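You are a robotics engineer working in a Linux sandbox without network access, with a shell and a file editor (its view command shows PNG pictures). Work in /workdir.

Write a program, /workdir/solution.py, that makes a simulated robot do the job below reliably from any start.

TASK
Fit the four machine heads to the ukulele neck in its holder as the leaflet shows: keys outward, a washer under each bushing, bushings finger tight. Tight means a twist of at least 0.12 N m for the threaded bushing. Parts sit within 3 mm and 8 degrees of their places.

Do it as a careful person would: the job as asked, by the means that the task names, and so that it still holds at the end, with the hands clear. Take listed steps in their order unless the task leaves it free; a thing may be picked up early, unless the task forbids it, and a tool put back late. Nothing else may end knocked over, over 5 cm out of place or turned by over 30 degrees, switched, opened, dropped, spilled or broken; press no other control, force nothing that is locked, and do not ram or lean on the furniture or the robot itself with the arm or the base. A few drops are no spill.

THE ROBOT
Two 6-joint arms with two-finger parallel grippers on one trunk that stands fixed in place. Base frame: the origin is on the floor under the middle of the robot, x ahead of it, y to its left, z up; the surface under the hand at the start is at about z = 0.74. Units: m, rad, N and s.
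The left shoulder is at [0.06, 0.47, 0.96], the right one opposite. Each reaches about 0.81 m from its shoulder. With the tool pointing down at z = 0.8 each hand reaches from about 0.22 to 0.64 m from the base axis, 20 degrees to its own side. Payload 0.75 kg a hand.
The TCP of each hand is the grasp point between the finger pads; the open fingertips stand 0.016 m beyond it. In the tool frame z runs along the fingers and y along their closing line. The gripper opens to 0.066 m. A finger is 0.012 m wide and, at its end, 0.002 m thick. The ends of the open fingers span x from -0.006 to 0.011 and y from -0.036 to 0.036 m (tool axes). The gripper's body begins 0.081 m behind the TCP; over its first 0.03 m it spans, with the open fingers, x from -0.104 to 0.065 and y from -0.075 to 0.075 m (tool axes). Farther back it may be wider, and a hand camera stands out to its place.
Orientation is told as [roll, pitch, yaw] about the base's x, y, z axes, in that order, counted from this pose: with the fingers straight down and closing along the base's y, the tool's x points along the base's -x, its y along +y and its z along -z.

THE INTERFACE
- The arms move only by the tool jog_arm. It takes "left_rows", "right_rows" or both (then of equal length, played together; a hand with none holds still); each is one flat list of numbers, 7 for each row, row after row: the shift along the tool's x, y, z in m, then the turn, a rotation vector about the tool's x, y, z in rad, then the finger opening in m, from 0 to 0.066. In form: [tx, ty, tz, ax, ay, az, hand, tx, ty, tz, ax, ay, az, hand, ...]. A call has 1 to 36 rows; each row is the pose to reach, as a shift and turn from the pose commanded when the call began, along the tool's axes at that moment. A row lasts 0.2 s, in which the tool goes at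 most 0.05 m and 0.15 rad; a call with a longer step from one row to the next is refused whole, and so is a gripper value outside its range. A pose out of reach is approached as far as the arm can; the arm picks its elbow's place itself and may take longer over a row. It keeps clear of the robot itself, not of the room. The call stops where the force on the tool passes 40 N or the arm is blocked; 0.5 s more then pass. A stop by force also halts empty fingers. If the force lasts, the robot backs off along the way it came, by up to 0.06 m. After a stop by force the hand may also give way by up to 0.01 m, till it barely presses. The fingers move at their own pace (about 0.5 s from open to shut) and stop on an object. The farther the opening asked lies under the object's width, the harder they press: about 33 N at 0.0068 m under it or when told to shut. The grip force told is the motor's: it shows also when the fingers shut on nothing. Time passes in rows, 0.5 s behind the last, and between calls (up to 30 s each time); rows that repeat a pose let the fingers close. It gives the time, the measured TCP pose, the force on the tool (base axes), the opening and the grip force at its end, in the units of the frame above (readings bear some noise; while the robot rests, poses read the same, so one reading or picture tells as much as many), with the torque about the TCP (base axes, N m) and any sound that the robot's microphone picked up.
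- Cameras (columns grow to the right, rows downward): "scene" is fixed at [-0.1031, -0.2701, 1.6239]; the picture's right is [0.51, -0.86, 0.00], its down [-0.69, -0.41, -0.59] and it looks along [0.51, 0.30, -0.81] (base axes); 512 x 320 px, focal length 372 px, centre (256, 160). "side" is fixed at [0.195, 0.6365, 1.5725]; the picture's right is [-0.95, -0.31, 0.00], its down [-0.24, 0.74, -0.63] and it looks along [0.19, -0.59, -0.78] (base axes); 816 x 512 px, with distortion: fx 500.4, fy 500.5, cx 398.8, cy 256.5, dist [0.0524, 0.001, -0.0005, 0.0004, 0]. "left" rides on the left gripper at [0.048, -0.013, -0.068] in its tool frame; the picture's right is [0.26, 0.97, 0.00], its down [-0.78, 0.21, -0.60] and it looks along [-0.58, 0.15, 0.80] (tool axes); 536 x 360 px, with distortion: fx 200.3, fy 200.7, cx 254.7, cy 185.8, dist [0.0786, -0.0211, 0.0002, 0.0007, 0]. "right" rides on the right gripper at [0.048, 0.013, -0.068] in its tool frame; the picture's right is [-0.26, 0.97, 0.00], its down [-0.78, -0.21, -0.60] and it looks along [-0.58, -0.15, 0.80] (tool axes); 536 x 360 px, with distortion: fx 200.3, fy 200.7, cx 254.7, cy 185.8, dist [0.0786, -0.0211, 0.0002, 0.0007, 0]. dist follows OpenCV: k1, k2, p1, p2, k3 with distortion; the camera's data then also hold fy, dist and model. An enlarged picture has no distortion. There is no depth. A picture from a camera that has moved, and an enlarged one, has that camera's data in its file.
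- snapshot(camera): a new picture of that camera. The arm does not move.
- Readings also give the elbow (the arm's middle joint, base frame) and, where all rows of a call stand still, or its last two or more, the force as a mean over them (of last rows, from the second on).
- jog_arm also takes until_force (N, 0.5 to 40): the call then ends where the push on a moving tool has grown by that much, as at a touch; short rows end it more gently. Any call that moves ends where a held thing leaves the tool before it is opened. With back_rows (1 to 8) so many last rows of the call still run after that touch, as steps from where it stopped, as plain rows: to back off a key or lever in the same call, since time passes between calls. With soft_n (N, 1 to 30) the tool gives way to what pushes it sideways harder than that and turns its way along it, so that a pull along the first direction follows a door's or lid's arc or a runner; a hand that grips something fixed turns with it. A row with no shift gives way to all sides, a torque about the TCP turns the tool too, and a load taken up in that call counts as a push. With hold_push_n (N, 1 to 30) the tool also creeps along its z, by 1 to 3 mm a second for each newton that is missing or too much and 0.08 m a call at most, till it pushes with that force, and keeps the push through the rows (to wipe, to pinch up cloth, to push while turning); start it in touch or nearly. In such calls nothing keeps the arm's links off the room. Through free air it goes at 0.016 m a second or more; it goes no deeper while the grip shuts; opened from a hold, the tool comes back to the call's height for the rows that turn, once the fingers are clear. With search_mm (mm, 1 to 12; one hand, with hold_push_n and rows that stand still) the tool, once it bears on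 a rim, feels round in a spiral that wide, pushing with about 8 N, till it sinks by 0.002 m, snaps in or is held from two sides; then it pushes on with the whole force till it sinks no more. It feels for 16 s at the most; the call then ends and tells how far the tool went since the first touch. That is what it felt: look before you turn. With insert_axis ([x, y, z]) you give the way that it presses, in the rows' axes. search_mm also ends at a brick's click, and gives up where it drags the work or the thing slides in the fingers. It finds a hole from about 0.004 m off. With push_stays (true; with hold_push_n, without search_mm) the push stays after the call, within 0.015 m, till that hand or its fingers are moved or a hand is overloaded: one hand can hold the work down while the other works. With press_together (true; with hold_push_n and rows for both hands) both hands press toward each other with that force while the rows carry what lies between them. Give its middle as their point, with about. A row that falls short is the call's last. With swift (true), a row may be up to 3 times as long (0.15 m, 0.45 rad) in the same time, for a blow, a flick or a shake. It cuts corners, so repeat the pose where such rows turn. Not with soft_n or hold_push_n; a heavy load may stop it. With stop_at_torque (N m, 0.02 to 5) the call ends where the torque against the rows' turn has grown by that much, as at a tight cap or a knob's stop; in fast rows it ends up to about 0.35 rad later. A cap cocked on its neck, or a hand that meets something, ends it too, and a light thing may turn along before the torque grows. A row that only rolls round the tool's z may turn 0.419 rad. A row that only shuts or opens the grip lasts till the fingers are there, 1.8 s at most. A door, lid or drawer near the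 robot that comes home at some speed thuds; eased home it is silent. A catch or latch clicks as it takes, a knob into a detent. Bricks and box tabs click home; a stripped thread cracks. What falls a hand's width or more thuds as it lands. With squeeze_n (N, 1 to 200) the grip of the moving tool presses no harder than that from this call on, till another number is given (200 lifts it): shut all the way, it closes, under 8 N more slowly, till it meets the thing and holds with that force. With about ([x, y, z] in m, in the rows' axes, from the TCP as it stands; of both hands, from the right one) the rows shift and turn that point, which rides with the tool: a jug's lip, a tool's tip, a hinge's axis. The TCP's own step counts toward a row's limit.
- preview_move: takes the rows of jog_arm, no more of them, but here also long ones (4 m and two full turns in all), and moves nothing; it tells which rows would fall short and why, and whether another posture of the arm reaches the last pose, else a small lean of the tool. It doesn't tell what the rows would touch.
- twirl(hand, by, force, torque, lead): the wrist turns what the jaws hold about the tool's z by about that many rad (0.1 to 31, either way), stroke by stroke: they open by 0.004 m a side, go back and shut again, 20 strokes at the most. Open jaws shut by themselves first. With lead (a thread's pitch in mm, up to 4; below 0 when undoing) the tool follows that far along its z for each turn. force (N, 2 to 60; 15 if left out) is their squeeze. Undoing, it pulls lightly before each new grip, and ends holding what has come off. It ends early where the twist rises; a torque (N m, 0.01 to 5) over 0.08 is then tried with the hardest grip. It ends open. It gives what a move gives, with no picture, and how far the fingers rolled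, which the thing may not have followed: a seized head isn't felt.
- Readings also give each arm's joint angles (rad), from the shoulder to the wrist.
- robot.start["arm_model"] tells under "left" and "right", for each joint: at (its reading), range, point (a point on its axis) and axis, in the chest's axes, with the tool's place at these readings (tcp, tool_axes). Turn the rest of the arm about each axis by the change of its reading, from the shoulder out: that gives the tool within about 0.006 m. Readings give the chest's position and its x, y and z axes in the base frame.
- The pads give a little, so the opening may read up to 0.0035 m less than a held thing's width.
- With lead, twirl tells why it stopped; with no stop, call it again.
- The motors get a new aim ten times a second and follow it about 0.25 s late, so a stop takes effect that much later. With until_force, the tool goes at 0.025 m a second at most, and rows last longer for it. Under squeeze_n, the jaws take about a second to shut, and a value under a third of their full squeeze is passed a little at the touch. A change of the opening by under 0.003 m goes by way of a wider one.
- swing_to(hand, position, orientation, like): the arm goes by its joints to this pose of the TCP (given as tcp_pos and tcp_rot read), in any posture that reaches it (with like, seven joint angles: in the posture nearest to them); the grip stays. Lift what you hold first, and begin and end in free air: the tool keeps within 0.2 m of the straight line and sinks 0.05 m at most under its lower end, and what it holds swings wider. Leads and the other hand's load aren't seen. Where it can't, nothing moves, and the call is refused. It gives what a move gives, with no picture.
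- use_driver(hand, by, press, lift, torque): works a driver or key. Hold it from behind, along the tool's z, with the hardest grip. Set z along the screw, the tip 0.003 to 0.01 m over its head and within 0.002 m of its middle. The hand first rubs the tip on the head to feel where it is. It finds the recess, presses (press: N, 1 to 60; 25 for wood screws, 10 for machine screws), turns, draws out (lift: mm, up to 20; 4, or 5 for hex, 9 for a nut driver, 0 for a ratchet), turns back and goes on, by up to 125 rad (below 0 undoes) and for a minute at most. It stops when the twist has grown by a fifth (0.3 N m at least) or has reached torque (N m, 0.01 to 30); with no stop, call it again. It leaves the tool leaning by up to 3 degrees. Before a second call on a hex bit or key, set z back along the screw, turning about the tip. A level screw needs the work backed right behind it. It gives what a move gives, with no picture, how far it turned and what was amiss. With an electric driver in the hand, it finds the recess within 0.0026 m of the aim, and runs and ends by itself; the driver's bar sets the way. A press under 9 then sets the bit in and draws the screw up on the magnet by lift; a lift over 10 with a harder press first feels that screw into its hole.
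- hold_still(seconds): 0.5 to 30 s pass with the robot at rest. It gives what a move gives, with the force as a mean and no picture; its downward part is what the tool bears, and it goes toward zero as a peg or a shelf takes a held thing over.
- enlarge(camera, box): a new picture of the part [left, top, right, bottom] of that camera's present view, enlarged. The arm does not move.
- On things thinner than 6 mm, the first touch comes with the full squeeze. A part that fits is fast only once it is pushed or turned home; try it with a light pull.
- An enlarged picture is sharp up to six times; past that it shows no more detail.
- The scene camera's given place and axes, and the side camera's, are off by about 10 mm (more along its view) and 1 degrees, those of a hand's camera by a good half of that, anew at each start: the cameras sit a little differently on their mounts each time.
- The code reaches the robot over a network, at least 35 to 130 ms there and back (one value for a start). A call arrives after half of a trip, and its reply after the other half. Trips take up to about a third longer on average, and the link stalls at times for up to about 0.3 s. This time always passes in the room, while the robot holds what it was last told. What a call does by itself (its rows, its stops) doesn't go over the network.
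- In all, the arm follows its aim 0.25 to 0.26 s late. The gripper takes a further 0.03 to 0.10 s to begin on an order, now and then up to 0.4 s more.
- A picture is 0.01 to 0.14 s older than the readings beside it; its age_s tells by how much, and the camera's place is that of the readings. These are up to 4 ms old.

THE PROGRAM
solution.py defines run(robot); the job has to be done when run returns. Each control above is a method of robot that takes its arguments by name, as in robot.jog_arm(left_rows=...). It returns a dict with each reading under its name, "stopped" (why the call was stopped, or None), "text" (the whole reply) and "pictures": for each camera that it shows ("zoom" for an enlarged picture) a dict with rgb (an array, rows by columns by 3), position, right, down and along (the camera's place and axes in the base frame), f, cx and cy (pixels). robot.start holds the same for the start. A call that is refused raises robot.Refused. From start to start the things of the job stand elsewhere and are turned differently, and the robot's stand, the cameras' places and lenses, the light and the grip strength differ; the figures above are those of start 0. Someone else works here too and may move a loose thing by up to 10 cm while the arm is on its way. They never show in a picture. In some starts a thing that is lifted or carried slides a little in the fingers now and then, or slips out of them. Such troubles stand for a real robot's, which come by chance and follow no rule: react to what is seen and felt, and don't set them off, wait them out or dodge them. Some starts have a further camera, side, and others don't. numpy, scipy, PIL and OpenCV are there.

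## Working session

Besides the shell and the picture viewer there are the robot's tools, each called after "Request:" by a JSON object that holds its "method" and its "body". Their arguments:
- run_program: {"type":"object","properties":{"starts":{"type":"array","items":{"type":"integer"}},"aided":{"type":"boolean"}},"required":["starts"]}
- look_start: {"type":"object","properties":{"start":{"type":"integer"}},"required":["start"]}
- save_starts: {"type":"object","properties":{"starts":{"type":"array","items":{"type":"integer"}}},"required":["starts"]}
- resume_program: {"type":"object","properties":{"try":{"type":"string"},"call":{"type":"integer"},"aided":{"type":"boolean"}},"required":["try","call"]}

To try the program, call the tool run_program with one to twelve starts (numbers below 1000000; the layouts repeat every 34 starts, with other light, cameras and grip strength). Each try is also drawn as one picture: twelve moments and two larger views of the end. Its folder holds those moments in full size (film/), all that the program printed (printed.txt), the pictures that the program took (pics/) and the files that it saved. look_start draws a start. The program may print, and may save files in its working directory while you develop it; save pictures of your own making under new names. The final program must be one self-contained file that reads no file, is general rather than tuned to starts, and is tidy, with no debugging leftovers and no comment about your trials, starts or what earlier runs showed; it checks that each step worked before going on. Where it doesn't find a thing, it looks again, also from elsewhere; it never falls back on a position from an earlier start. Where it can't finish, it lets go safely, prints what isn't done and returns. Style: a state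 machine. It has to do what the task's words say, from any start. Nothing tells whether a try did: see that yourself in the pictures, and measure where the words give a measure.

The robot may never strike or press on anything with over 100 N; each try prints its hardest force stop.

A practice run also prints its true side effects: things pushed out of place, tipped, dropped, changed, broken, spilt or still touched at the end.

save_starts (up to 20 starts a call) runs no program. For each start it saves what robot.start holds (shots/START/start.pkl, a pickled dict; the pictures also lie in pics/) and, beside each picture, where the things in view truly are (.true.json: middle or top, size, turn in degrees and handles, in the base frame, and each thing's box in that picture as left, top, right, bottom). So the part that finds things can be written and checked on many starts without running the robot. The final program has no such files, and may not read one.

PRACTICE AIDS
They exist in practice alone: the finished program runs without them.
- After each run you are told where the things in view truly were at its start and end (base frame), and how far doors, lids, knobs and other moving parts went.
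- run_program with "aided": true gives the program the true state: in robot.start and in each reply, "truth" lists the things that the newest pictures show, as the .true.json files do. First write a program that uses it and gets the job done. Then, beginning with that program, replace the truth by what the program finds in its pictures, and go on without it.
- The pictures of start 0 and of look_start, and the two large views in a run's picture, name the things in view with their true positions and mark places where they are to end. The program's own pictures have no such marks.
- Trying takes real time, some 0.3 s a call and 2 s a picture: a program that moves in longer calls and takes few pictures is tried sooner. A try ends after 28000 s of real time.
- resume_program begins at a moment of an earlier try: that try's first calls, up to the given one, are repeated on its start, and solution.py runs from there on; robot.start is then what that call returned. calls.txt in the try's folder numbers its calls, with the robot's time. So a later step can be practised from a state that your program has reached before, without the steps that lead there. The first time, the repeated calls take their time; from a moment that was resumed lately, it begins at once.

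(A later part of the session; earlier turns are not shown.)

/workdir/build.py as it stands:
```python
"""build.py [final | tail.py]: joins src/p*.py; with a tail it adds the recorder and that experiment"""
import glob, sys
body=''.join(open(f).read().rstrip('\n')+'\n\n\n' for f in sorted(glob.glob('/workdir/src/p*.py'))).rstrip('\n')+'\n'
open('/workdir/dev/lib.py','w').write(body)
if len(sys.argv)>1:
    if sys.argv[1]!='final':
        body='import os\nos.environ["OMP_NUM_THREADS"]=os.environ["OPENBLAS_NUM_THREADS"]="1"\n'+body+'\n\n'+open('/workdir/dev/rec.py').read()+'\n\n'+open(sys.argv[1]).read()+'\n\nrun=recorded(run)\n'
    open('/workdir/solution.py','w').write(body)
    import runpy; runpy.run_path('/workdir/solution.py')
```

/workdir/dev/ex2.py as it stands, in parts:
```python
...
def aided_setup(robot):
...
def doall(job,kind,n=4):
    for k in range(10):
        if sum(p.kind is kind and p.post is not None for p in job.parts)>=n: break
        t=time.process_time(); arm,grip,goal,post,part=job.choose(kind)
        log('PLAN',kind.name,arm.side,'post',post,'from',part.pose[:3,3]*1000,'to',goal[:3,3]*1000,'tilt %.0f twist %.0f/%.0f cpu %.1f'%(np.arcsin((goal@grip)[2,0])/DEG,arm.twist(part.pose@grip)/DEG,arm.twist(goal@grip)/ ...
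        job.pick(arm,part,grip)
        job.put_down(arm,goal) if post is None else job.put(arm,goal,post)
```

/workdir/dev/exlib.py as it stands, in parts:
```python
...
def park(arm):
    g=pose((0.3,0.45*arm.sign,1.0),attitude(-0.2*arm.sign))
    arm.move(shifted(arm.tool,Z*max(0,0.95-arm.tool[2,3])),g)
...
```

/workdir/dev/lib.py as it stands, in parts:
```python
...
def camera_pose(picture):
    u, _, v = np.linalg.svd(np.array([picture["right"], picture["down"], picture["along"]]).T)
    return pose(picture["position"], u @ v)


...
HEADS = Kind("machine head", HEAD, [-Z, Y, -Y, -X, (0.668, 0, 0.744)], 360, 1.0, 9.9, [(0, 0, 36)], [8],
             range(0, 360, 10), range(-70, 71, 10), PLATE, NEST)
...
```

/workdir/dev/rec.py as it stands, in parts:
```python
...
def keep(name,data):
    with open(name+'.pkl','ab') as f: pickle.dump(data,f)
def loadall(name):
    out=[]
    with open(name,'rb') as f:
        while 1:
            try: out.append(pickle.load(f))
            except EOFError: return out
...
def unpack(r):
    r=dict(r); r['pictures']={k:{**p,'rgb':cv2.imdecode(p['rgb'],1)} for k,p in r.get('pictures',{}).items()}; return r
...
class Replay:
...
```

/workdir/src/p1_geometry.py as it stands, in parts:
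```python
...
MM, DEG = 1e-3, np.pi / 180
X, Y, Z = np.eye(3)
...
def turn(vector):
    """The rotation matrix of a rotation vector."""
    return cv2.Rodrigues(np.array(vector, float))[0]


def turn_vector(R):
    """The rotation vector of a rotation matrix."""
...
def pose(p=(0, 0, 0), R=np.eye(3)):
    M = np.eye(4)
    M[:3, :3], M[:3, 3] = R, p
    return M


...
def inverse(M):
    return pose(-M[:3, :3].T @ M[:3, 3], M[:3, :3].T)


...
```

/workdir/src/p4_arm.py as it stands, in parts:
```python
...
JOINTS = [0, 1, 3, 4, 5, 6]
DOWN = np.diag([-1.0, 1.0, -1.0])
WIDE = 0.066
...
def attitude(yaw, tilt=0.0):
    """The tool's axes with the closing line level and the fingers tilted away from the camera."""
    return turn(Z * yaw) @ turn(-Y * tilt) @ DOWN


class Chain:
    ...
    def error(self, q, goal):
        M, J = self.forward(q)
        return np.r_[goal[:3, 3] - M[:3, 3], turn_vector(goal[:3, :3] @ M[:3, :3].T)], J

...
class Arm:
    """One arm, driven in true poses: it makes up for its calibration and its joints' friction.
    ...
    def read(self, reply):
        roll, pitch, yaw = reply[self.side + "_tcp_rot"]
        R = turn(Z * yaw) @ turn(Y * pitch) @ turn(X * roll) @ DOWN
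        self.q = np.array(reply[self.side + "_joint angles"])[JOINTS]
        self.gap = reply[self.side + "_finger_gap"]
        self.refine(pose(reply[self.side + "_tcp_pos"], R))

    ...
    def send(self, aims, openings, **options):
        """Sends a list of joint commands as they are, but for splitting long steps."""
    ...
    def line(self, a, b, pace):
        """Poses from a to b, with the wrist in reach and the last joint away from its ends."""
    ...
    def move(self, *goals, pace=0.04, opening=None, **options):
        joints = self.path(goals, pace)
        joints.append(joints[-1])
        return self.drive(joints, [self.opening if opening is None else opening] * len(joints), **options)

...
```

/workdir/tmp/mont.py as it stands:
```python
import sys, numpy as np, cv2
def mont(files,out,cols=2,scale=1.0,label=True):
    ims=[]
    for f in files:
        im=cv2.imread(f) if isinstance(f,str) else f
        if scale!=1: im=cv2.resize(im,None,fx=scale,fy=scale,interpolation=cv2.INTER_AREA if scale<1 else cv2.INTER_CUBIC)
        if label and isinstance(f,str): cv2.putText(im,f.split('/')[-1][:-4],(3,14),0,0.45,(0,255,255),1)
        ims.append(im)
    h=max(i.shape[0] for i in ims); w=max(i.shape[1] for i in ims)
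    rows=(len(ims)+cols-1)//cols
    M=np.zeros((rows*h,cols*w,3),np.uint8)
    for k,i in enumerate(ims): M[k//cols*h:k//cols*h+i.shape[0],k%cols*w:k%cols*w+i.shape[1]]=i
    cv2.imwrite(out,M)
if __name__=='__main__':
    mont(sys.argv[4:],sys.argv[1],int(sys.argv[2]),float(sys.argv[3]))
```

```bash
cd /workdir && sed -n '/CHECKPOINT cal/,$p' runs/014_start0/log.txt | cut -c1-130; grep -E "PLAN|\] in |placed|line [2-9]" runs/014_start5/log.txt runs/014_start12/log.txt -h| cut -c1-130; tail -22 runs/014_start5/log.txt | head -16 | cut -c1-130
```

```text
[29] CHECKPOINT cal 29
[29] PLAN machine head left post 3 from [389.37 271.76 741.51] to [431.45  46.59 759.51] tilt -10 twist 32/-23 cpu 0.5
[33] found machine head 0.59 [ 0.06 -0.41 -1.6 ] mm [-0.06  0.02  0.12] deg
[34] arrive [-0.24 -0.43 -0.31] mm [ 0.11 -0.07 -0.2 ] deg
[35] gap 0.0086 [ 0.33 -0.03 -0.11] mm [-0.02  0.13 -0.21] deg
[37] inhand 0.52 0.0086 [ 0.66 -0.67 -0.16] mm [-3.16 -1.37 -0.38] deg
[40] inhand 0.61 0.0086 [ 0.72 -0.92 -0.4 ] mm [-0.12 -0.75  0.77] deg
[40] holder 0.84 1.07 [-0.02  0.06  0.36] mm [-0.27  0.04 -0.01] deg
[40] line 0 [-2.1   1.39  3.49]
[42] inhand 0.55 0.0086 [-0.38  0.83  0.99] mm [ 2.56  1.77 -0.27] deg
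[42] holder 0.82 0.84 [-0.12 -0.23 -0.4 ] mm [-0.23  0.1  -0.  ] deg
[42] line 1 [ 0.7  -2.02  0.82]
[43] line 2 [-0.03 -0.51 -0.87]
[44] line 3 [ 0.17  0.28 -0.1 ]
[45] in [-0.1   0.82  0.68] want 2.000000000000001
[49] placed 0.54 [-0.31  0.47  0.51] mm [ 0.32 -0.08 -0.72] deg
[49] PLAN machine head right post 1 from [ 468.09 -186.78  741.51] to [431.17  -7.41 759.51] tilt -10 twist -151/9 cpu 0.2
[54] found machine head 0.65 [-1.45 -0.95 -1.37] mm [-0.1  -0.28  0.45] deg
[55] arrive [ 0.38  0.3  -0.34] mm [-0.02 -0.01  0.28] deg
[56] gap 0.0086 [ 0.48  0.16 -0.06] mm [0.05 0.   0.11] deg
[58] inhand 0.6 0.0086 [-0.28 -1.18  1.73] mm [-0.6  1.2  0.3] deg
[61] inhand 0.6 0.0086 [-0.21 -0.13 -0.89] mm [ 0.7  -1.6   0.65] deg
[61] holder 0.81 0.81 [ 0.1  -0.19  0.43] mm [-0.39 -0.31  0.03] deg
[61] line 0 [-0.71 -2.88  1.21]
[63] inhand 0.6 0.0086 [ 0.03 -0.04 -0.04] mm [-0.01 -0.11  0.22] deg
[63] holder 0.75 0.69 [ 0.39 -0.36 -0.22] mm [-0.44 -0.7   0.07] deg
[63] line 1 [ 0.63 -0.61  0.77]
[64] line 2 [-0.33 -1.18 -1.03]
[65] line 3 [-0.05  0.41  0.83]
[66] in [-0.04  1.74  4.23] want 2.000000000000001
[70] placed 0.5 [-0.58  0.34 -1.89] mm [ 1.23 -1.18  0.03] deg
[70] PLAN machine head right post 0 from [ 451.99 -107.02  741.51] to [477.17  -7.65 759.51] tilt -20 twist -12/13 cpu 0.1
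[74] found machine head 0.72 [-0.78 -0.83 -0.69] mm [-0.    0.05 -0.07] deg
[75] arrive [0.54 0.87 0.71] mm [ 0.02  0.23 -0.03] deg
[76] arrive [-0.01  0.59  0.09] mm [-0.2  -0.15 -0.12] deg
[77] gap 0.0086 [0.63 0.3  0.38] mm [-0.11 -0.12 -0.23] deg
[79] inhand 0.6 0.0086 [-0.2  -0.1   0.27] mm [-0.45  0.13 -0.45] deg
[82] inhand 0.6 0.0086 [-0.22  0.33  0.14] mm [ 1.07  0.21 -0.01] deg
[82] holder 0.82 0.4 [ 0.38 -0.37  0.24] mm [-0.37 -0.28 -0.09] deg
[82] line 0 [ 0.49 -0.71  3.33]
[84] inhand 0.54 0.0086 [ 0.59  0.52 -1.24] mm [ 1.69 -1.62  0.09] deg
[84] holder 0.82 0.38 [ 0.33 -0.16  0.47] mm [-0.31 -0.29 -0.13] deg
[84] line 1 [ 1.11 -0.23 -1.39]
[85] line 2 [0.83 0.34 0.15]
[86] line 3 [-0.3  -0.01 -0.21]
[87] in [0.78 1.4  3.92] want 2.000000000000001
[91] placed 0.53 [ 0.29 -0.36 -1.23] mm [-1.31  0.06 -0.92] deg
[91] PLAN machine head right post 2 from [ 535.37 -100.47  741.51] to [477.45  46.35 759.51] tilt -30 twist 0/-2 cpu 0.0
[95] found machine head 0.74 [-0.68 -1.05 -0.83] mm [-0.09  0.01  0.28] deg
[96] arrive [ 0.59  0.41 -0.63] mm [ 0.14  0.21 -0.09] deg
[97] gap 0.0086 [ 0.59  0.15 -0.27] mm [ 0.15  0.04 -0.16] deg
[99] inhand 0.64 0.0086 [0.71 0.7  0.71] mm [ 0.63 -0.59 -0.98] deg
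[102] inhand 0.54 0.0086 [ 0.16  0.05 -0.2 ] mm [-0.15 -0.2  -0.28] deg
[102] holder 0.87 0.38 [0.03 0.09 0.31] mm [-0.08  0.16  0.24] deg
[102] line 0 [ 2.96 -1.95  5.46]
[104] inhand 0.59 0.0086 [-0.05  0.1  -0.18] mm [-0.43  0.43  0.31] deg
[104] holder 0.88 0.33 [0.15 0.12 0.06] mm [-0.15  0.11  0.26] deg
[104] line 1 [-0.41 -0.61 -1.61]
[105] line 2 [ 0.54 -0.54 -1.71]
[106] line 3 [-0.6  -1.24 -2.01]
[107] line 4 [0.72 0.3  0.97]
[108] line 5 [-1.15 -3.22 -2.41]
[109] line 6 [1.   2.75 3.27]
[110] in [0.19 1.42 3.17] want 2.000000000000001
[114] placed 0.56 [ 0.37  0.26 -0.5 ] mm [ 0.05  0.25 -0.6 ] deg
[114] CHECKPOINT heads 114
[114] end; real 132 cpu 7
[29] PLAN machine head right post 1 from [551.5  -93.89 738.24] to [535.04  -0.93 756.24] tilt -30 twist 20/-5 cpu 0.3
[45] line 2 [ 1.27 -0.59  2.82]
[46] line 3 [0.98 0.45 0.63]
[47] line 4 [-0.22  0.68  0.16]
[48] line 5 [-0.04 -0.67  1.43]
[49] line 6 [ 1.25 -0.69  0.01]
[50] in [-0.41  0.42  0.88] want 2.000000000000001
[54] placed 0.59 [0.56 0.92 0.82] mm [-0.11  0.26  0.13] deg
[54] PLAN machine head right post 3 from [ 631.5  -153.89  738.24] to [534.34  53.07 756.24] tilt -40 twist 31/-9 cpu 0.2
[70] line 2 [-0.37  0.78  0.38]
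[71] line 3 [ 0.66 -0.69 -0.49]
[72] line 4 [ 0.21 -0.63  0.82]
[73] line 5 [ 0.35  0.53 -0.9 ]
[74] line 6 [-0.94  0.83 -0.3 ]
[75] in [2.99 2.8  6.83] want 2.000000000000001
[79] placed 0.64 [-0.61  0.6   0.08] mm [-0.12 -0.17  0.96] deg
[79] PLAN machine head right post 0 from [ 575.53 -251.93  738.24] to [581.04  -0.33 756.24] tilt -40 twist -75/35 cpu 0.1
[95] line 2 [-0.43 -1.34 -0.23]
[96] line 3 [1.71 0.01 2.44]
[97] line 4 [1.22 0.16 1.73]
[98] line 5 [-0.86 -0.59  2.08]
[99] line 6 [ 1.5  -1.31 -1.82]
[100] in [2.78 3.11 6.66] want 2.000000000000001
[104] placed 0.13 [-0.9   0.19 -1.25] mm [-0.57  0.84  2.65] deg
  File "<string>", line 38, in doall
[29] PLAN machine head left post 2 from [479.31   4.34 738.5 ] to [524.16 158.06 756.5 ] tilt -20 twist -7/61 cpu 0.4
[45] line 2 [ 0.1  -1.64  2.45]
[46] line 3 [ 0.49 -0.39 -0.58]
[47] line 4 [-0.39  1.47 -0.95]
[48] line 5 [ 0.96  0.79 -0.61]
[49] line 6 [-1.22  0.38  0.75]
[50] in [ 1.54 -2.85  5.71] want 2.000000000000001
[54] placed 0.33 [ 1.91 -0.79  0.2 ] mm [-0.48 -1.16  3.06] deg
[54] PLAN machine head left post 3 from [ 451.59 -126.99  738.5 ] to [478.16 157.41 756.5 ] tilt -40 twist -2/82 cpu 0.2
[70] line 2 [-1.65 -0.53 -0.98]
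[71] line 3 [ 0.86 -1.54  1.1 ]
[72] line 4 [ 0.41 -0.81  0.03]
[73] line 5 [-0.91  1.   -1.28]
[74] line 6 [ 1.37 -1.35  1.14]
[75] in [1.07 1.46 2.77] want 2.000000000000001
[79] placed 0.57 [-0.08 -0.79 -0.19] mm [-0.08 -0.64  1.67] deg
[79] PLAN machine head right post 1 from [547.79 -77.34 738.5 ] to [478.92 103.41 756.5 ] tilt -40 twist 25/-4 cpu 0.1
[96] line 2 [ 0.21 -0.65  1.02]
[97] line 3 [ 0.47 -0.48 -0.69]
[98] line 4 [0.63 1.09 0.4 ]
[99] line 5 [-2.3  -1.56 -3.54]
[100] line 6 [-0.71 -1.84 -3.03]
[101] in [2.88 3.34 7.99] want 2.000000000000001
[105] placed 0.56 [ 0.48  0.38 -0.06] mm [ 0.61 -0.25  0.95] deg
  File "<string>", line 38, in doall
[94] inhand 0.62 0.0085 [-0.1  -0.28  0.11] mm [-0.28  0.11  0.11] deg
[94] holder 0.73 0.58 [-0.28 -0.8  -1.82] mm [ 0.19  0.44 -0.02] deg
[94] line 1 [ 0.47  0.12 -3.22]
[95] line 2 [-0.43 -1.34 -0.23]
[96] line 3 [1.71 0.01 2.44]
[97] line 4 [1.22 0.16 1.73]
[98] line 5 [-0.86 -0.59  2.08]
[99] line 6 [ 1.5  -1.31 -1.82]
[100] in [2.78 3.11 6.66] want 2.000000000000001
[104] placed 0.13 [-0.9   0.19 -1.25] mm [-0.57  0.84  2.65] deg
Traceback (most recent call last):
  File "solution.py", line 1192, in go
    try: f(_rec)
         ~^^^^^^
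  File "solution.py", line 1201, in run
    doall(job,HEADS); checkpoint(job,'heads')
```

```bash
cd /workdir && cat > tmp/rp.py <<'E'
import sys
exec(open('dev/dv.py').read()); exec(open('dev/ex2.py').read())
snap=lambda *a:None; keep=lambda *a:None
_l=log; log=lambda *a:None
od=Arm.drive
def drive(self,joints,openings=None,learn=1.0,**o):
    c0=self.command.copy(); r=od(self,joints,openings,learn,**o)
    if len(joints)>9 and lo<=_rec.n<=hi: print(_rec.n,len(joints),'learn',learn,'miss',np.round((self.q-joints[-1])*1e3,1),'rate',np.round((joints[-2]-joints[-3])*1e3,1),'lead',np.sign(self.lead).astype(int))
    return r
Arm.drive=drive
lo,hi=int(sys.argv[2]),int(sys.argv[3])
r=Replay(sys.argv[1],hi+1)
try:
    job=aided_setup(r); doall(job,HEADS)
except (Replay.End,Setback): pass
E
python3 tmp/rp.py runs/014_start0 100 110; python3 tmp/rp.py runs/014_start12 40 101 | cut -c1-150
```

```text
100 14 learn 1.0 miss [  2.9  -0.7   7.2 -16.6  -7.9   3.5] rate [  0.   33.5  31.4  -0.5 -64.9   0.7] lead [ 1  1  1 -1 -1  1]
103 10 learn 1.0 miss [ 2.5  1.9 -3.2 -3.7  6.7  0.1] rate [ -0.    7.6   2.5   0.  -10.1  -0. ] lead [-1  1  1  1 -1 -1]
105 11 learn 0.6 miss [ -0.2   7.2 -10.3  -4.5   9.    7.2] rate [  0.    7.7   2.3  -0.  -10.    0.1] lead [ 1  1  1 -1 -1  1]
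106 11 learn 0.6 miss [-0.5  0.8  4.   0.1 -0.3  1.5] rate [  0.    7.7   2.3  -0.  -10.    0.1] lead [ 1  1  1 -1 -1  1]
107 11 learn 0.6 miss [-1.  -0.6 -1.2  2.2 -0.9 -4.3] rate [  0.    7.7   2.3  -0.  -10.    0.1] lead [ 1  1  1 -1 -1  1]
108 11 learn 0.6 miss [-1.3 -1.6  7.8 -1.6  4.9  1.1] rate [  0.    7.7   2.3  -0.  -10.    0.1] lead [ 1  1  1 -1 -1  1]
109 11 learn 0.6 miss [-0.7 -1.9 -3.6  9.3 -5.9 -8. ] rate [  0.    7.7   2.3  -0.  -10.    0.1] lead [ 1  1  1 -1 -1  1]
110 12 learn 0 miss [ 1.7 -0.4 -1.6 -2.7 -2.9  3.5] rate [ 0.   3.2  0.7 -0.  -3.9  0. ] lead [ 1  1  1 -1 -1  1]
40 17 learn 1.0 miss [-0.5 -6.9  7.6  8.2  7.3 -8.2] rate [-0.  0.  0. -0. -0.  0.] lead [-1 -1  1 -1  1  1]
43 10 learn 1.0 miss [-0.8  2.9 -0.2 -1.5  0.6  4.1] rate [ -0.    8.2   2.5  -2.4 -10.1   4.5] lead [-1  1  1 -1 -1  1]
45 11 learn 0.6 miss [ 2.4 -4.2 -0.1 -0.8 -0.4 -1.4] rate [ -0.    8.2   2.5  -2.6 -10.1   4.6] lead [-1  1  1 -1 -1  1]
46 10 learn 0.6 miss [ -1.6   4.2  -6.9   5.6   2.9 -10. ] rate [ -0.    8.2   2.5  -2.6 -10.1   4.6] lead [-1  1  1 -1 -1  1]
47 11 learn 0.6 miss [-2.1 -1.4  5.7  0.7 -3.2 -1.3] rate [ -0.    8.2   2.5  -2.6 -10.1   4.6] lead [-1  1  1 -1 -1  1]
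48 11 learn 0.6 miss [-1.   0.4  2.4 -4.7 -4.4  7. ] rate [ -0.    8.2   2.5  -2.6 -10.1   4.6] lead [-1  1  1 -1 -1  1]
49 11 learn 0.6 miss [ 0.4 -4.7  5.9  1.3 -0.6 -2.1] rate [ -0.    8.2   2.5  -2.6 -10.1   4.6] lead [-1  1  1 -1 -1  1]
50 13 learn 0 miss [  2.4  -1.  -10.8   0.5   6.    4.7] rate [-0.   3.4  0.8 -1.1 -3.9  1.8] lead [-1  1  1 -1 -1  1]
53 14 learn 1.0 miss [ -1.1   4.5 -12.1   2.4   8.   -2.6] rate [ -0.    7.2   4.3  -2.4 -10.9   4.6] lead [-1  1  1 -1 -1  1]
56 25 learn 1.0 miss [  0.2   8.9 -13.8  -9.2  -3.6   2.6] rate [-0.  0. -0. -0.  0.  0.] lead [ 1  1 -1  1 -1 -1]
60 10 learn 0.7 miss [ -1.9   4.8 -19.6   5.8   6.   -7.9] rate [ 0.   9.5 -1.8  0.2 -7.7 -0.2] lead [ 1  1 -1  1 -1 -1]
61 10 learn 0.7 miss [-3.8  2.8 -2.8 -1.2 12.3  3.3] rate [ 0.   9.5 -1.8  0.2 -7.7 -0.2] lead [ 1  1 -1  1 -1 -1]
65 23 learn 1.0 miss [  4.  -12.9   3.8  -0.5 -11.4  18.6] rate [-0.  0.  0. -0. -0.  0.] lead [-1 -1  1 -1  1  1]
68 10 learn 1.0 miss [-2.   2.9 -2.9  1.2  2.1 -6.7] rate [-0.  10.   0.1 -4.2 -7.   8.6] lead [-1  1  1 -1 -1  1]
70 11 learn 0.6 miss [ 3.   1.7 -0.   2.4  3.2  7.9] rate [-0.  10.1  0.1 -4.4 -7.   8.7] lead [-1  1  1 -1 -1  1]
71 11 learn 0.6 miss [ 0.6 -3.3  2.8 -4.5 -7.   9.8] rate [-0.  10.1  0.1 -4.4 -7.   8.7] lead [-1  1  1 -1 -1  1]
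72 10 learn 0.6 miss [ 0.6  0.1  0.4 -2.7 -2.9  6.1] rate [-0.  10.1  0.1 -4.4 -7.   8.7] lead [-1  1  1 -1 -1  1]
73 11 learn 0.6 miss [-0.1  1.8  0.9  1.9  1.3 -8.2] rate [-0.  10.1  0.1 -4.4 -7.   8.7] lead [-1  1  1 -1 -1  1]
74 11 learn 0.6 miss [-0.2  1.5 -7.1  0.4  2.2  2.1] rate [-0.  10.1  0.1 -4.4 -7.   8.7] lead [-1  1  1 -1 -1  1]
75 12 learn 0 miss [-3.5 -3.1  3.2 -1.2 -1.9  2.5] rate [-0.   4.1 -0.1 -1.8 -2.7  3.4] lead [-1  1  1 -1 -1  1]
78 14 learn 1.0 miss [ 1.8  1.1 -1.2  2.6  1.4 -4.6] rate [-0.   9.3  1.7 -4.2 -7.7  8.9] lead [-1  1  1 -1 -1  1]
80 13 learn 1.0 miss [-13.  -21.1  15.1  22.7  -7.9 -14.4] rate [-156.3  -52.    22.6   54.6   77.6 -253.5] lead [-1 -1  1  1  1 -1]
82 21 learn 1.0 miss [ 0.9 15.8  6.3 -2.1 -8.4 -3.2] rate [ 0. -0.  0.  0. -0. -0.] lead [ 1  1 -1  1 -1 -1]
85 10 learn 1.0 miss [-1.6  1.9 -9.  -2.1  4.8  5.2] rate [ -0.   10.4  -1.3  13.8  -6.6 -15.2] lead [-1  1 -1  1 -1 -1]
86 10 learn 0.7 miss [  1.7   2.5 -11.1  -1.5   1.    2.1] rate [ -0.   10.4  -1.3  13.8  -6.6 -15.2] lead [-1  1 -1  1 -1 -1]
87 10 learn 0.7 miss [  5.2  -1.8   8.  -10.8  -3.3  11.8] rate [ -0.   10.4  -1.3  13.8  -6.6 -15.2] lead [-1  1 -1  1 -1 -1]
91 12 learn 1.0 miss [  4.2  -8.7  12.7 -28.8   3.1  20.4] rate [ 0. -0.  0. -0. -0.  0.] lead [ 1  1 -1 -1  1  1]
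94 11 learn 1.0 miss [  3.4  -3.1  -3.9 -10.5  -7.2   8.6] rate [ 0.   8.5  0.3 -1.5 -8.8  1.8] lead [ 1  1  1 -1 -1  1]
96 10 learn 0.6 miss [-0.8 -5.5  8.5 -0.1 -5.  -1.8] rate [ 0.   8.5  0.4 -1.6 -8.8  1.9] lead [ 1  1  1 -1 -1  1]
97 10 learn 0.6 miss [-2.8  1.3 -0.9 10.   0.3 -4.8] rate [ 0.   8.5  0.4 -1.6 -8.8  1.9] lead [ 1  1  1 -1 -1  1]
98 11 learn 0.6 miss [  1.9   4.9 -10.4  -8.    4.3   1.2] rate [ 0.   8.5  0.4 -1.6 -8.8  1.9] lead [ 1  1  1 -1 -1  1]
99 11 learn 0.6 miss [ 1.  -3.1 16.  -0.1 -7.2  5.9] rate [ 0.   8.5  0.4 -1.6 -8.8  1.9] lead [ 1  1  1 -1 -1  1]
100 11 learn 0.6 miss [ -2.5  -0.1   7.8  10.6  -2.2 -11.7] rate [ 0.   8.5  0.4 -1.6 -8.8  1.9] lead [ 1  1  1 -1 -1  1]
101 13 learn 0 miss [ -0.4   4.8 -25.9   0.9  10.7  -0.5] rate [ 0.   3.5 -0.2 -0.6 -3.4  0.8] lead [ 1  1 -1 -1 -1  1]
```

```bash
cd /workdir && cat > tmp/t2.py <<'E'
exec(open('dev/dv.py').read())
L=loadall('runs/014_start0/rec.pkl'); 
class R: start=unpack(L[0][2])
a=Arm(R,'right')
for n in range(100,112):
    name,kw,r=L[n]
    if 'right_tcp_pos' in r:
        q=np.array(r['right_joint angles'])[JOINTS]; roll,pitch,yaw=r['right_tcp_rot']; M=pose(r['right_tcp_pos'],turn(Z*yaw)@turn(Y*pitch)@turn(X*roll)@DOWN)
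        e,_=a.chain.error(q,M); print(n,name,r['right_tcp_pos'],r['right_tcp_rot'],r['right_joint angles'],'pose-fk',np.round(e*1000,1))
    for k,p in r['pictures'].items():
        if k in('right','zoom'):
            C=camera_pose(p)@inverse(a.mount); print('    cam',k,'cam-fk',np.round(a.chain.error(q,C)[0]*1000,1),'cam-pose',np.round(np.r_[C[:3,3]-M[:3,3],turn_vector(C[:3,:3]@M[:3,:3].T)]*1000,1))
print(L[105][2]['text'][:900]); print(L[105][2].keys())
E
python3 tmp/t2.py; cat dev/e3.py
```

```text
100 jog_arm [0.4754, 0.0506, 0.8373] [-0.049, -0.534, 0.951] [0.904, 0.929, 0.0, 0.922, -0.037, 0.757, -0.014] pose-fk [-0.5  0.5  0.2  0.6 -0.3  0.6]
101 jog_arm [0.4771, 0.0498, 0.8206] [-0.028, -0.539, 0.928] [0.899, 0.953, 0.0, 0.935, -0.019, 0.716, -0.014] pose-fk [ 0.3 -0.2  0.4  1.3  0.1 -2.5]
    cam zoom cam-fk [ 1.2 -1.1 -0.4  1.4  0.2 -1.9] cam-pose [ 0.9 -1.  -0.8  0.1  0.1  0.6]
103 jog_arm [0.474, 0.0512, 0.8136] [-0.032, -0.527, 0.946] [0.902, 0.965, 0.0, 0.929, -0.012, 0.719, -0.03] pose-fk [-0.1 -0.1 -0.6 -2.3 -0.1 -1. ]
    cam zoom cam-fk [ 0.8 -0.9 -1.7 -0.6 -0.2 -0.4] cam-pose [ 1.  -0.8 -1.1  1.7 -0.1  0.6]
105 jog_arm [0.4756, 0.0501, 0.8125] [-0.03, -0.538, 0.932] [0.901, 0.962, 0.0, 0.942, -0.019, 0.698, -0.012] pose-fk [-0.1 -0.7 -0.8 -2.8 -0.3 -0.1]
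106 jog_arm [0.4745, 0.0493, 0.8122] [-0.028, -0.539, 0.934] [0.901, 0.955, 0.0, 0.958, -0.016, 0.689, -0.019] pose-fk [ 0.2 -0.3 -0.5 -0.5  0.9 -2.2]
107 jog_arm [0.4756, 0.0506, 0.8152] [-0.029, -0.546, 0.939] [0.901, 0.955, 0.0, 0.953, -0.014, 0.688, -0.023] pose-fk [ 0.6 -0.4  0.4  0.1 -0.  -0.5]
108 jog_arm [0.4741, 0.0476, 0.8118] [-0.03, -0.532, 0.935] [0.899, 0.955, 0.0, 0.962, -0.017, 0.693, -0.019] pose-fk [-0.2  0.3  1.  -0.3 -0.5 -0.5]
109 jog_arm [0.4758, 0.0526, 0.8175] [-0.024, -0.555, 0.937] [0.901, 0.953, 0.0, 0.951, -0.007, 0.684, -0.028] pose-fk [ 0.5 -0.1  0.2  1.1 -0.1 -1.9]
110 jog_arm [0.4749, 0.0517, 0.8084] [-0.03, -0.548, 0.937] [0.902, 0.965, 0.0, 0.955, -0.019, 0.672, -0.016] pose-fk [-0.5  0.1 -0.6 -1.4  1.4  0. ]
    cam zoom cam-fk [ 0.6 -1.1 -1.5 -0.5  1.5 -0.5] cam-pose [ 1.1 -1.2 -0.9  0.9  0.1 -0.5]
time: 208.4
left_tcp_pos: [0.2917, 0.4491, 1.0005]
left_tcp_rot: [-0.037, -0.009, -0.169]
left_force: [-0.1, 0.4, 0.3]
left_torque: [0.02, 0.01, -0.01]
left_finger_gap: 0.0246
left_grasp_force: 0.0
left_joint angles: [0.058, -0.401, 0.0, 2.171, 0.038, 1.368, -0.12]
left_elbow: [-0.0018, 0.474, 1.259]
right_tcp_pos: [0.4756, 0.0501, 0.8125]
right_tcp_rot: [-0.03, -0.538, 0.932]
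right_force: [-1.4, -2.3, 1.9]
right_torque: [-0.11, 0.21, -0.03]
right_finger_gap: 0.0086
right_grasp_force: 32.9
right_joint angles: [0.901, 0.962, 0.0, 0.942, -0.019, 0.698, -0.012]
right_elbow: [0.2339, -0.2499, 1.0832]
right joints allow a turn about the tool's z of: [2.967, -2.967]
chest position: [0.0001, -0.0, 0.96]
chest axes: [[1.0, 0.0, 0.0], [0.0, 1.0, 0.0], [0.0, 0.0, 1.0]]
dict_keys(['stopped', 'text', 'time', 'left_tcp_pos', 'left_tcp_rot', 'left_force', 'left_torque', 'left_finger_gap', 'left_grasp_force', 'left_joint angles', 'left_elbow', 'right_tcp_pos', 'right_tcp_rot', 'right_force', 'right_torque', 'right_finger_gap', 'right_grasp_force', 'right_joint angles', 'right_elbow', "right joints allow a turn about the tool's z of", 'chest position', 'chest axes', 'truth', 'pictures'])
exec(open('/workdir/dev/exlib.py').read())
def run(robot):
    L=Arm(robot,'left'); R=Arm(robot,'right'); park(R); np.set_printoptions(precision=1,formatter={'float':lambda x:'%.1f'%x})
    P=lambda:np.array(_rec.last['left_tcp_pos'])
    def series(name,f,n):
        out=[]
        for k in range(n): p=P(); f(k); out.append((P()-p)*1e3)
        log(name,*out)
    def rep(name,f,n=8):
        E=[];Q=[]
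        for k in range(n): f(); E.append((P()-L.chain.forward(c)[0][:3,3])*1e3); Q.append((L.q-c)*1e3)
        log(name,'mean',np.mean(E[1:],0),'sd',np.std(E[1:],0),'q',np.mean(Q[1:],0),np.std(Q[1:],0))
    L.move(pose((0.44,0.03,0.87),attitude(-0.8,20*DEG))); c=L.command.copy()
    series('hold',lambda k:L.call('hold_still',seconds=0.5),8)
    series('zero',lambda k:L.call('jog_arm',left_rows=[0,0,0,0,0,0,WIDE]),8)
    series('tiny y',lambda k:L.call('jog_arm',left_rows=[0,0.0003*(1 if k<8 else -1),0,0,0,0,WIDE]),16)
    series('tiny x',lambda k:L.call('jog_arm',left_rows=[0.0005*(1 if k<10 else -1),0,0,0,0,0,WIDE]),20)
    back=np.array([6,-48,-32,10,18,10])*1e-3
    go=lambda shape,b=back,**k:L.send([c+b*s for s in shape],[WIDE]*len(shape),**k)
    rep('same',lambda:go([1,1,.4,.2,0,0]))
    rep('long hold',lambda:go([1,1,.4,.2]+[0]*14))
    rep('slow',lambda:go([1,1,*np.linspace(.6,0,14),0]))
    rep('decay',lambda:go([1,-.4,.35,-.3,.25,-.2,.15,-.12,.1,-.07,.05,0,0]))
    up=L.chain.solve(shifted(L.chain.forward(c)[0],Z*0.025),c)-c; log('up',up*1e3)
    rep('vertical',lambda:go([1,1,.6,.3,0,0],up))
    rep('vertical uf',lambda:go([1,1,.6,.3,0,0],up,until_force=35))
    series('hold long',lambda k:L.call('hold_still',seconds=4),5)
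```

```bash
cd /workdir && cat runs/013_start1/log.txt | cut -c1-600; cat runs/012_start1/log.txt | cut -c1-500
```

```text
[10] hold [0.1 -0.1 0.1] [0.2 -0.1 0.0] [0.1 -0.1 0.1] [0.1 -0.1 0.0] [0.7 -0.2 -0.1] [0.1 -0.1 0.0] [0.1 -0.1 0.0] [0.0 0.0 0.0]
[18] zero [0.1 -0.1 0.0] [0.1 0.0 0.0] [0.0 -0.1 -0.1] [0.1 0.0 0.0] [0.0 0.0 0.0] [-0.1 -0.3 0.4] [0.0 0.0 -0.1] [0.1 0.0 0.0]
[34] tiny y [0.0 0.0 0.0] [0.0 0.0 -0.1] [0.1 -0.1 0.0] [0.0 0.0 0.0] [0.2 0.2 -0.1] [0.1 0.2 -0.2] [0.3 0.3 0.0] [0.6 0.2 -0.2] [0.1 0.0 0.0] [0.0 0.0 0.0] [0.0 0.0 0.0] [0.0 0.0 -0.1] [0.0 0.0 0.0] [0.1 -0.1 0.0] [0.0 0.0 0.0] [0.0 -0.1 0.0]
[54] tiny x [0.0 0.0 -0.1] [-0.5 0.5 -0.9] [-0.1 0.0 -0.2] [-0.5 0.3 -0.9] [-0.6 0.6 -1.3] [-0.6 1.0 -1.6] [-0.6 0.5 -1.3] [0.0 0.0 -0.1] [-0.1 0.0 0.0] [-0.7 0.7 -1.6] [0.0 0.0 0.0] [0.0 0.0 0.1] [0.0 -0.1 0.2] [0.1 -0.1 0.2] [0.2 -0.2 0.4] [0.1 -0.1 0.2] [0.7 -0.9 2.0] [0.7 -0.6 1.5] [0.1 -0.1 0.1] [0.2 -0.6 0.9]
[62] same mean [-0.1 -2.3 6.2] sd [0.3 0.5 0.6] q [1.4 -7.0 -7.2 5.3 5.3 -1.3] [0.4 1.6 2.0 1.7 1.7 3.5]
[70] long hold mean [-0.0 -1.6 5.4] sd [0.3 0.6 0.7] q [0.7 -6.1 -6.7 4.5 6.4 -0.3] [1.0 2.3 2.5 1.9 1.7 2.8]
[78] slow mean [-0.0 -2.3 5.5] sd [0.5 0.7 0.9] q [2.3 -6.2 -6.0 0.9 2.8 0.7] [0.7 0.7 2.0 1.9 2.1 2.8]
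[86] decay mean [-0.4 -0.1 -0.1] sd [0.4 0.3 1.6] q [0.3 1.7 -3.6 1.6 5.5 -1.9] [0.7 3.1 2.9 2.9 3.1 3.9]
[86] up [0.0 -29.6 -34.3 1.6 63.8 -2.6]
[94] vertical mean [0.6 -1.1 5.1] sd [0.5 0.5 1.1] q [-2.0 -4.3 -9.5 9.1 10.0 -10.3] [0.6 0.6 2.8 0.4 1.1 0.7]
[102] vertical uf mean [1.3 -1.0 5.6] sd [0.1 0.2 0.5] q [-2.9 -3.6 -12.4 9.4 12.1 -11.3] [0.1 1.3 1.6 0.5 1.2 0.3]
[107] hold long [-0.6 0.3 -1.5] [0.1 0.2 -0.8] [-0.5 0.0 -0.7] [-0.1 0.3 -0.6] [0.0 0.1 -0.5]
[107] end; real 152 cpu 1
[18] stair 1 -4 [-0.9 -1.6 -0.4 -0.8 -1.7 -0.3  0.2 -1.2 -0.5 -3.2 -6.9 -2.5 -4.7 -9.4 -0.5 -5.8]
[34] stair 1 4 [-1.1  0.  -0.2 -0.2  2.1  0.   1.5 -0.1  2.8  2.   8.   1.7  3.4  6.5  1.8  7.9]
[48] stair 2 -3 [ 2.2 -3.6 -4.3 -0.2 -5.1 -0.2 -3.8 -0.1 -3.7 -5.4 -2.6 -3.8 -3.6 -2.3]
[62] stair 2 3 [-1.   1.8  2.8  1.3  5.3  6.8  1.4  4.9  3.   3.   1.9  3.1  2.7  2.1]
[74] stair 4 -2 [ 2.4  0.5 -0.5 -4.5 -0.8 -5.2  0.2  0.2 -8.  -0.1  0.5  0.5]
[86] stair 4 2 [ 0.2  0.   2.   0.8  0.2 10.8 -0.5  0.   2.2  5.8  0.   3. ]
[96] stair 0 -1 [ 0.1 -1.2 -1.6  0.   0.  -1.8 -1.   0.  -0.1 -2.3]
[106] stair 0 1 [-0.1  0.   0.   0.   0.   0.1  1.1  1.5  1.5  0.7]
[115] step mean [ 1.19 -2.6   5.29] sd [1.5  0.94 1.05] first [-1.14  0.    0.47]
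[116] creep [-0.1  0.3 -1. ]
[125] ramp mean [-0.01 -2.55  5.78] sd [0.61 0.52 0.87] first [ 1.5   0.39 -1.23]
[126] creep [ 0.   0.1 -0.4]
[135] big mean [-0.61 -2.24  5.29] sd [0.55 0.88 0.96] first [ 0.37  1.33 -0.67]
[136] creep [ 0.3  0.4 -0.6]
[145] short mean [ 0.44 -2.46  5.96] sd [0.57 0.73 0.81] first [ 1.19 -0.74  1.5 ]
[146] creep [ 0.   0.6 -0.5]
[146] end; real 122 cpu 1
```

```bash
cd /workdir && cat > dev/e5.py <<'E'
exec(open('/workdir/dev/exlib.py').read())
def run(robot):
    L=Arm(robot,'left'); R=Arm(robot,'right'); park(R)
    L.move(pose((0.47,0.03,0.87),attitude(-0.8,25*DEG))); c=L.command.copy(); D=[]
    sc=np.array([0.7,2.5,2,2,2,2])*1e-3
    def go(k,n=1):
        L.send([c+sc*k]*n,[WIDE]*n); D.append((_rec.last['time'],sc*k,L.q-c,_rec.last['left_force']))
    for rep in range(2):
        for k in list(range(0,24))+list(range(24,0,-1)): go(k)
    for k in (24,)*8+(0,)*8+(24,)*4+(19,)*8+(0,)*3+(5,)*8: go(k)
    for rep in range(2):
        for k in list(range(0,24,3))+list(range(24,0,-3)): go(k)
    keep('D',D)
E
python3 build.py dev/e5.py
```

```text
(no output)
```

Request:
{"method": "run_program", "body": {"starts": [1]}}

```text
start 1: the program ran to its end; ended at 138 s after 169 calls; force stops 0; side effects: none; picture: runs/015_start1/film.png
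truly, at the start (base frame, m): machine head middle [0.478, -0.062, 0.765], turned 20.0 degrees; machine head middle [0.637, -0.077, 0.765], turned -26.0 degrees; machine head middle [0.546, -0.188, 0.765], turned -96.0 degrees; machine head middle [0.238, -0.067, 0.765], turned 171.0 degrees; bass ukulele neck middle [0.333, 0.239, 0.754], turned -97.0 degrees; washer middle [0.319, -0.057, 0.759], turned -87.0 degrees; washer middle [0.322, -0.102, 0.759], turned -87.0 degrees; washer middle [0.324, -0.147, 0.759], turned -87.0 degrees; washer middle [0.327, -0.192, 0.759], turned -87.0 degrees; threaded bushing middle [0.455, -0.126, 0.747], turned -85.0 degrees; threaded bushing middle [0.417, -0.255, 0.747], turned -141.0 degrees; threaded bushing middle [0.323, -0.242, 0.747], turned -106.0 degrees; threaded bushing middle [0.577, -0.106, 0.747], turned -51.0 degrees; washer board middle [0.348, -0.123, 0.749], turned -87.0 degrees
truly, at the end (base frame, m): machine head middle [0.478, -0.062, 0.765], turned 20.0 degrees; machine head middle [0.637, -0.077, 0.765], turned -26.0 degrees; machine head middle [0.546, -0.188, 0.765], turned -96.0 degrees; machine head middle [0.238, -0.067, 0.765], turned 171.0 degrees; bass ukulele neck middle [0.333, 0.239, 0.754], turned -97.0 degrees; washer middle [0.319, -0.057, 0.759], turned -87.0 degrees; washer middle [0.322, -0.102, 0.759], turned -87.0 degrees; washer middle [0.324, -0.147, 0.759], turned -87.0 degrees; washer middle [0.327, -0.192, 0.759], turned -87.0 degrees; threaded bushing middle [0.455, -0.126, 0.747], turned -85.0 degrees; threaded bushing middle [0.417, -0.255, 0.747], turned -141.0 degrees; threaded bushing middle [0.323, -0.242, 0.747], turned -106.0 degrees; threaded bushing middle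 [0.577, -0.106, 0.747], turned -51.0 degrees; washer board middle [0.348, -0.123, 0.749], turned -87.0 degrees; leaflet middle [0.74, 0.235, 0.873], turned -70.0 degrees
```

```bash
cd /workdir && cat > tmp/plot.py <<'E'
import numpy as np,cv2
def panel(series,w=1500,h=220,title=''):
    im=np.full((h,w,3),255,np.uint8); A=np.concatenate([np.asarray(s[1]) for s in series]); X=np.concatenate([np.asarray(s[0]) for s in series])
    lo,hi,x0,x1=A.min(),A.max(),X.min(),X.max()
    P=lambda x,y:(int(40+(x-x0)/(x1-x0+1e-9)*(w-50)),int(h-8-(y-lo)/(hi-lo+1e-9)*(h-16)))
    st=10**np.floor(np.log10((hi-lo)/1.5+1e-9))
    for y in np.arange(np.ceil(lo/st)*st,hi,st): cv2.line(im,P(x0,y),P(x1,y),(225,225,225)); cv2.putText(im,'%g'%round(y,4),(0,P(x0,y)[1]+3),0,.35,(0,0,0))
    for (x,y),c in zip(series,[(0,0,0),(0,0,255),(255,0,0),(0,150,0),(200,0,200),(0,160,200)]*3):
        pts=np.array([P(a,b) for a,b in zip(x,y)]); cv2.polylines(im,[pts],False,c,1,cv2.LINE_AA)
        for p in pts: cv2.circle(im,tuple(int(v) for v in p),2,c,-1)
    cv2.putText(im,title,(45,14),0,.5,(0,0,0)); return im
E
python3 -c "
exec(open('dev/dv.py').read()); from plot import panel
import glob; D=loadall(sorted(glob.glob('runs/*'))[-1]+'/D.pkl')[0]; t=np.array([d[0] for d in D]); C=np.array([d[1] for d in D])*1e3; Q=np.array([d[2] for d in D])*1e3
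cv2.imwrite('tmp/a.png',np.vstack([panel([(t,C[:,j]),(t,Q[:,j])],title='j%d'%(j+1)) for j in range(6)])); print(t[-1])"
```

```text
137.5
```

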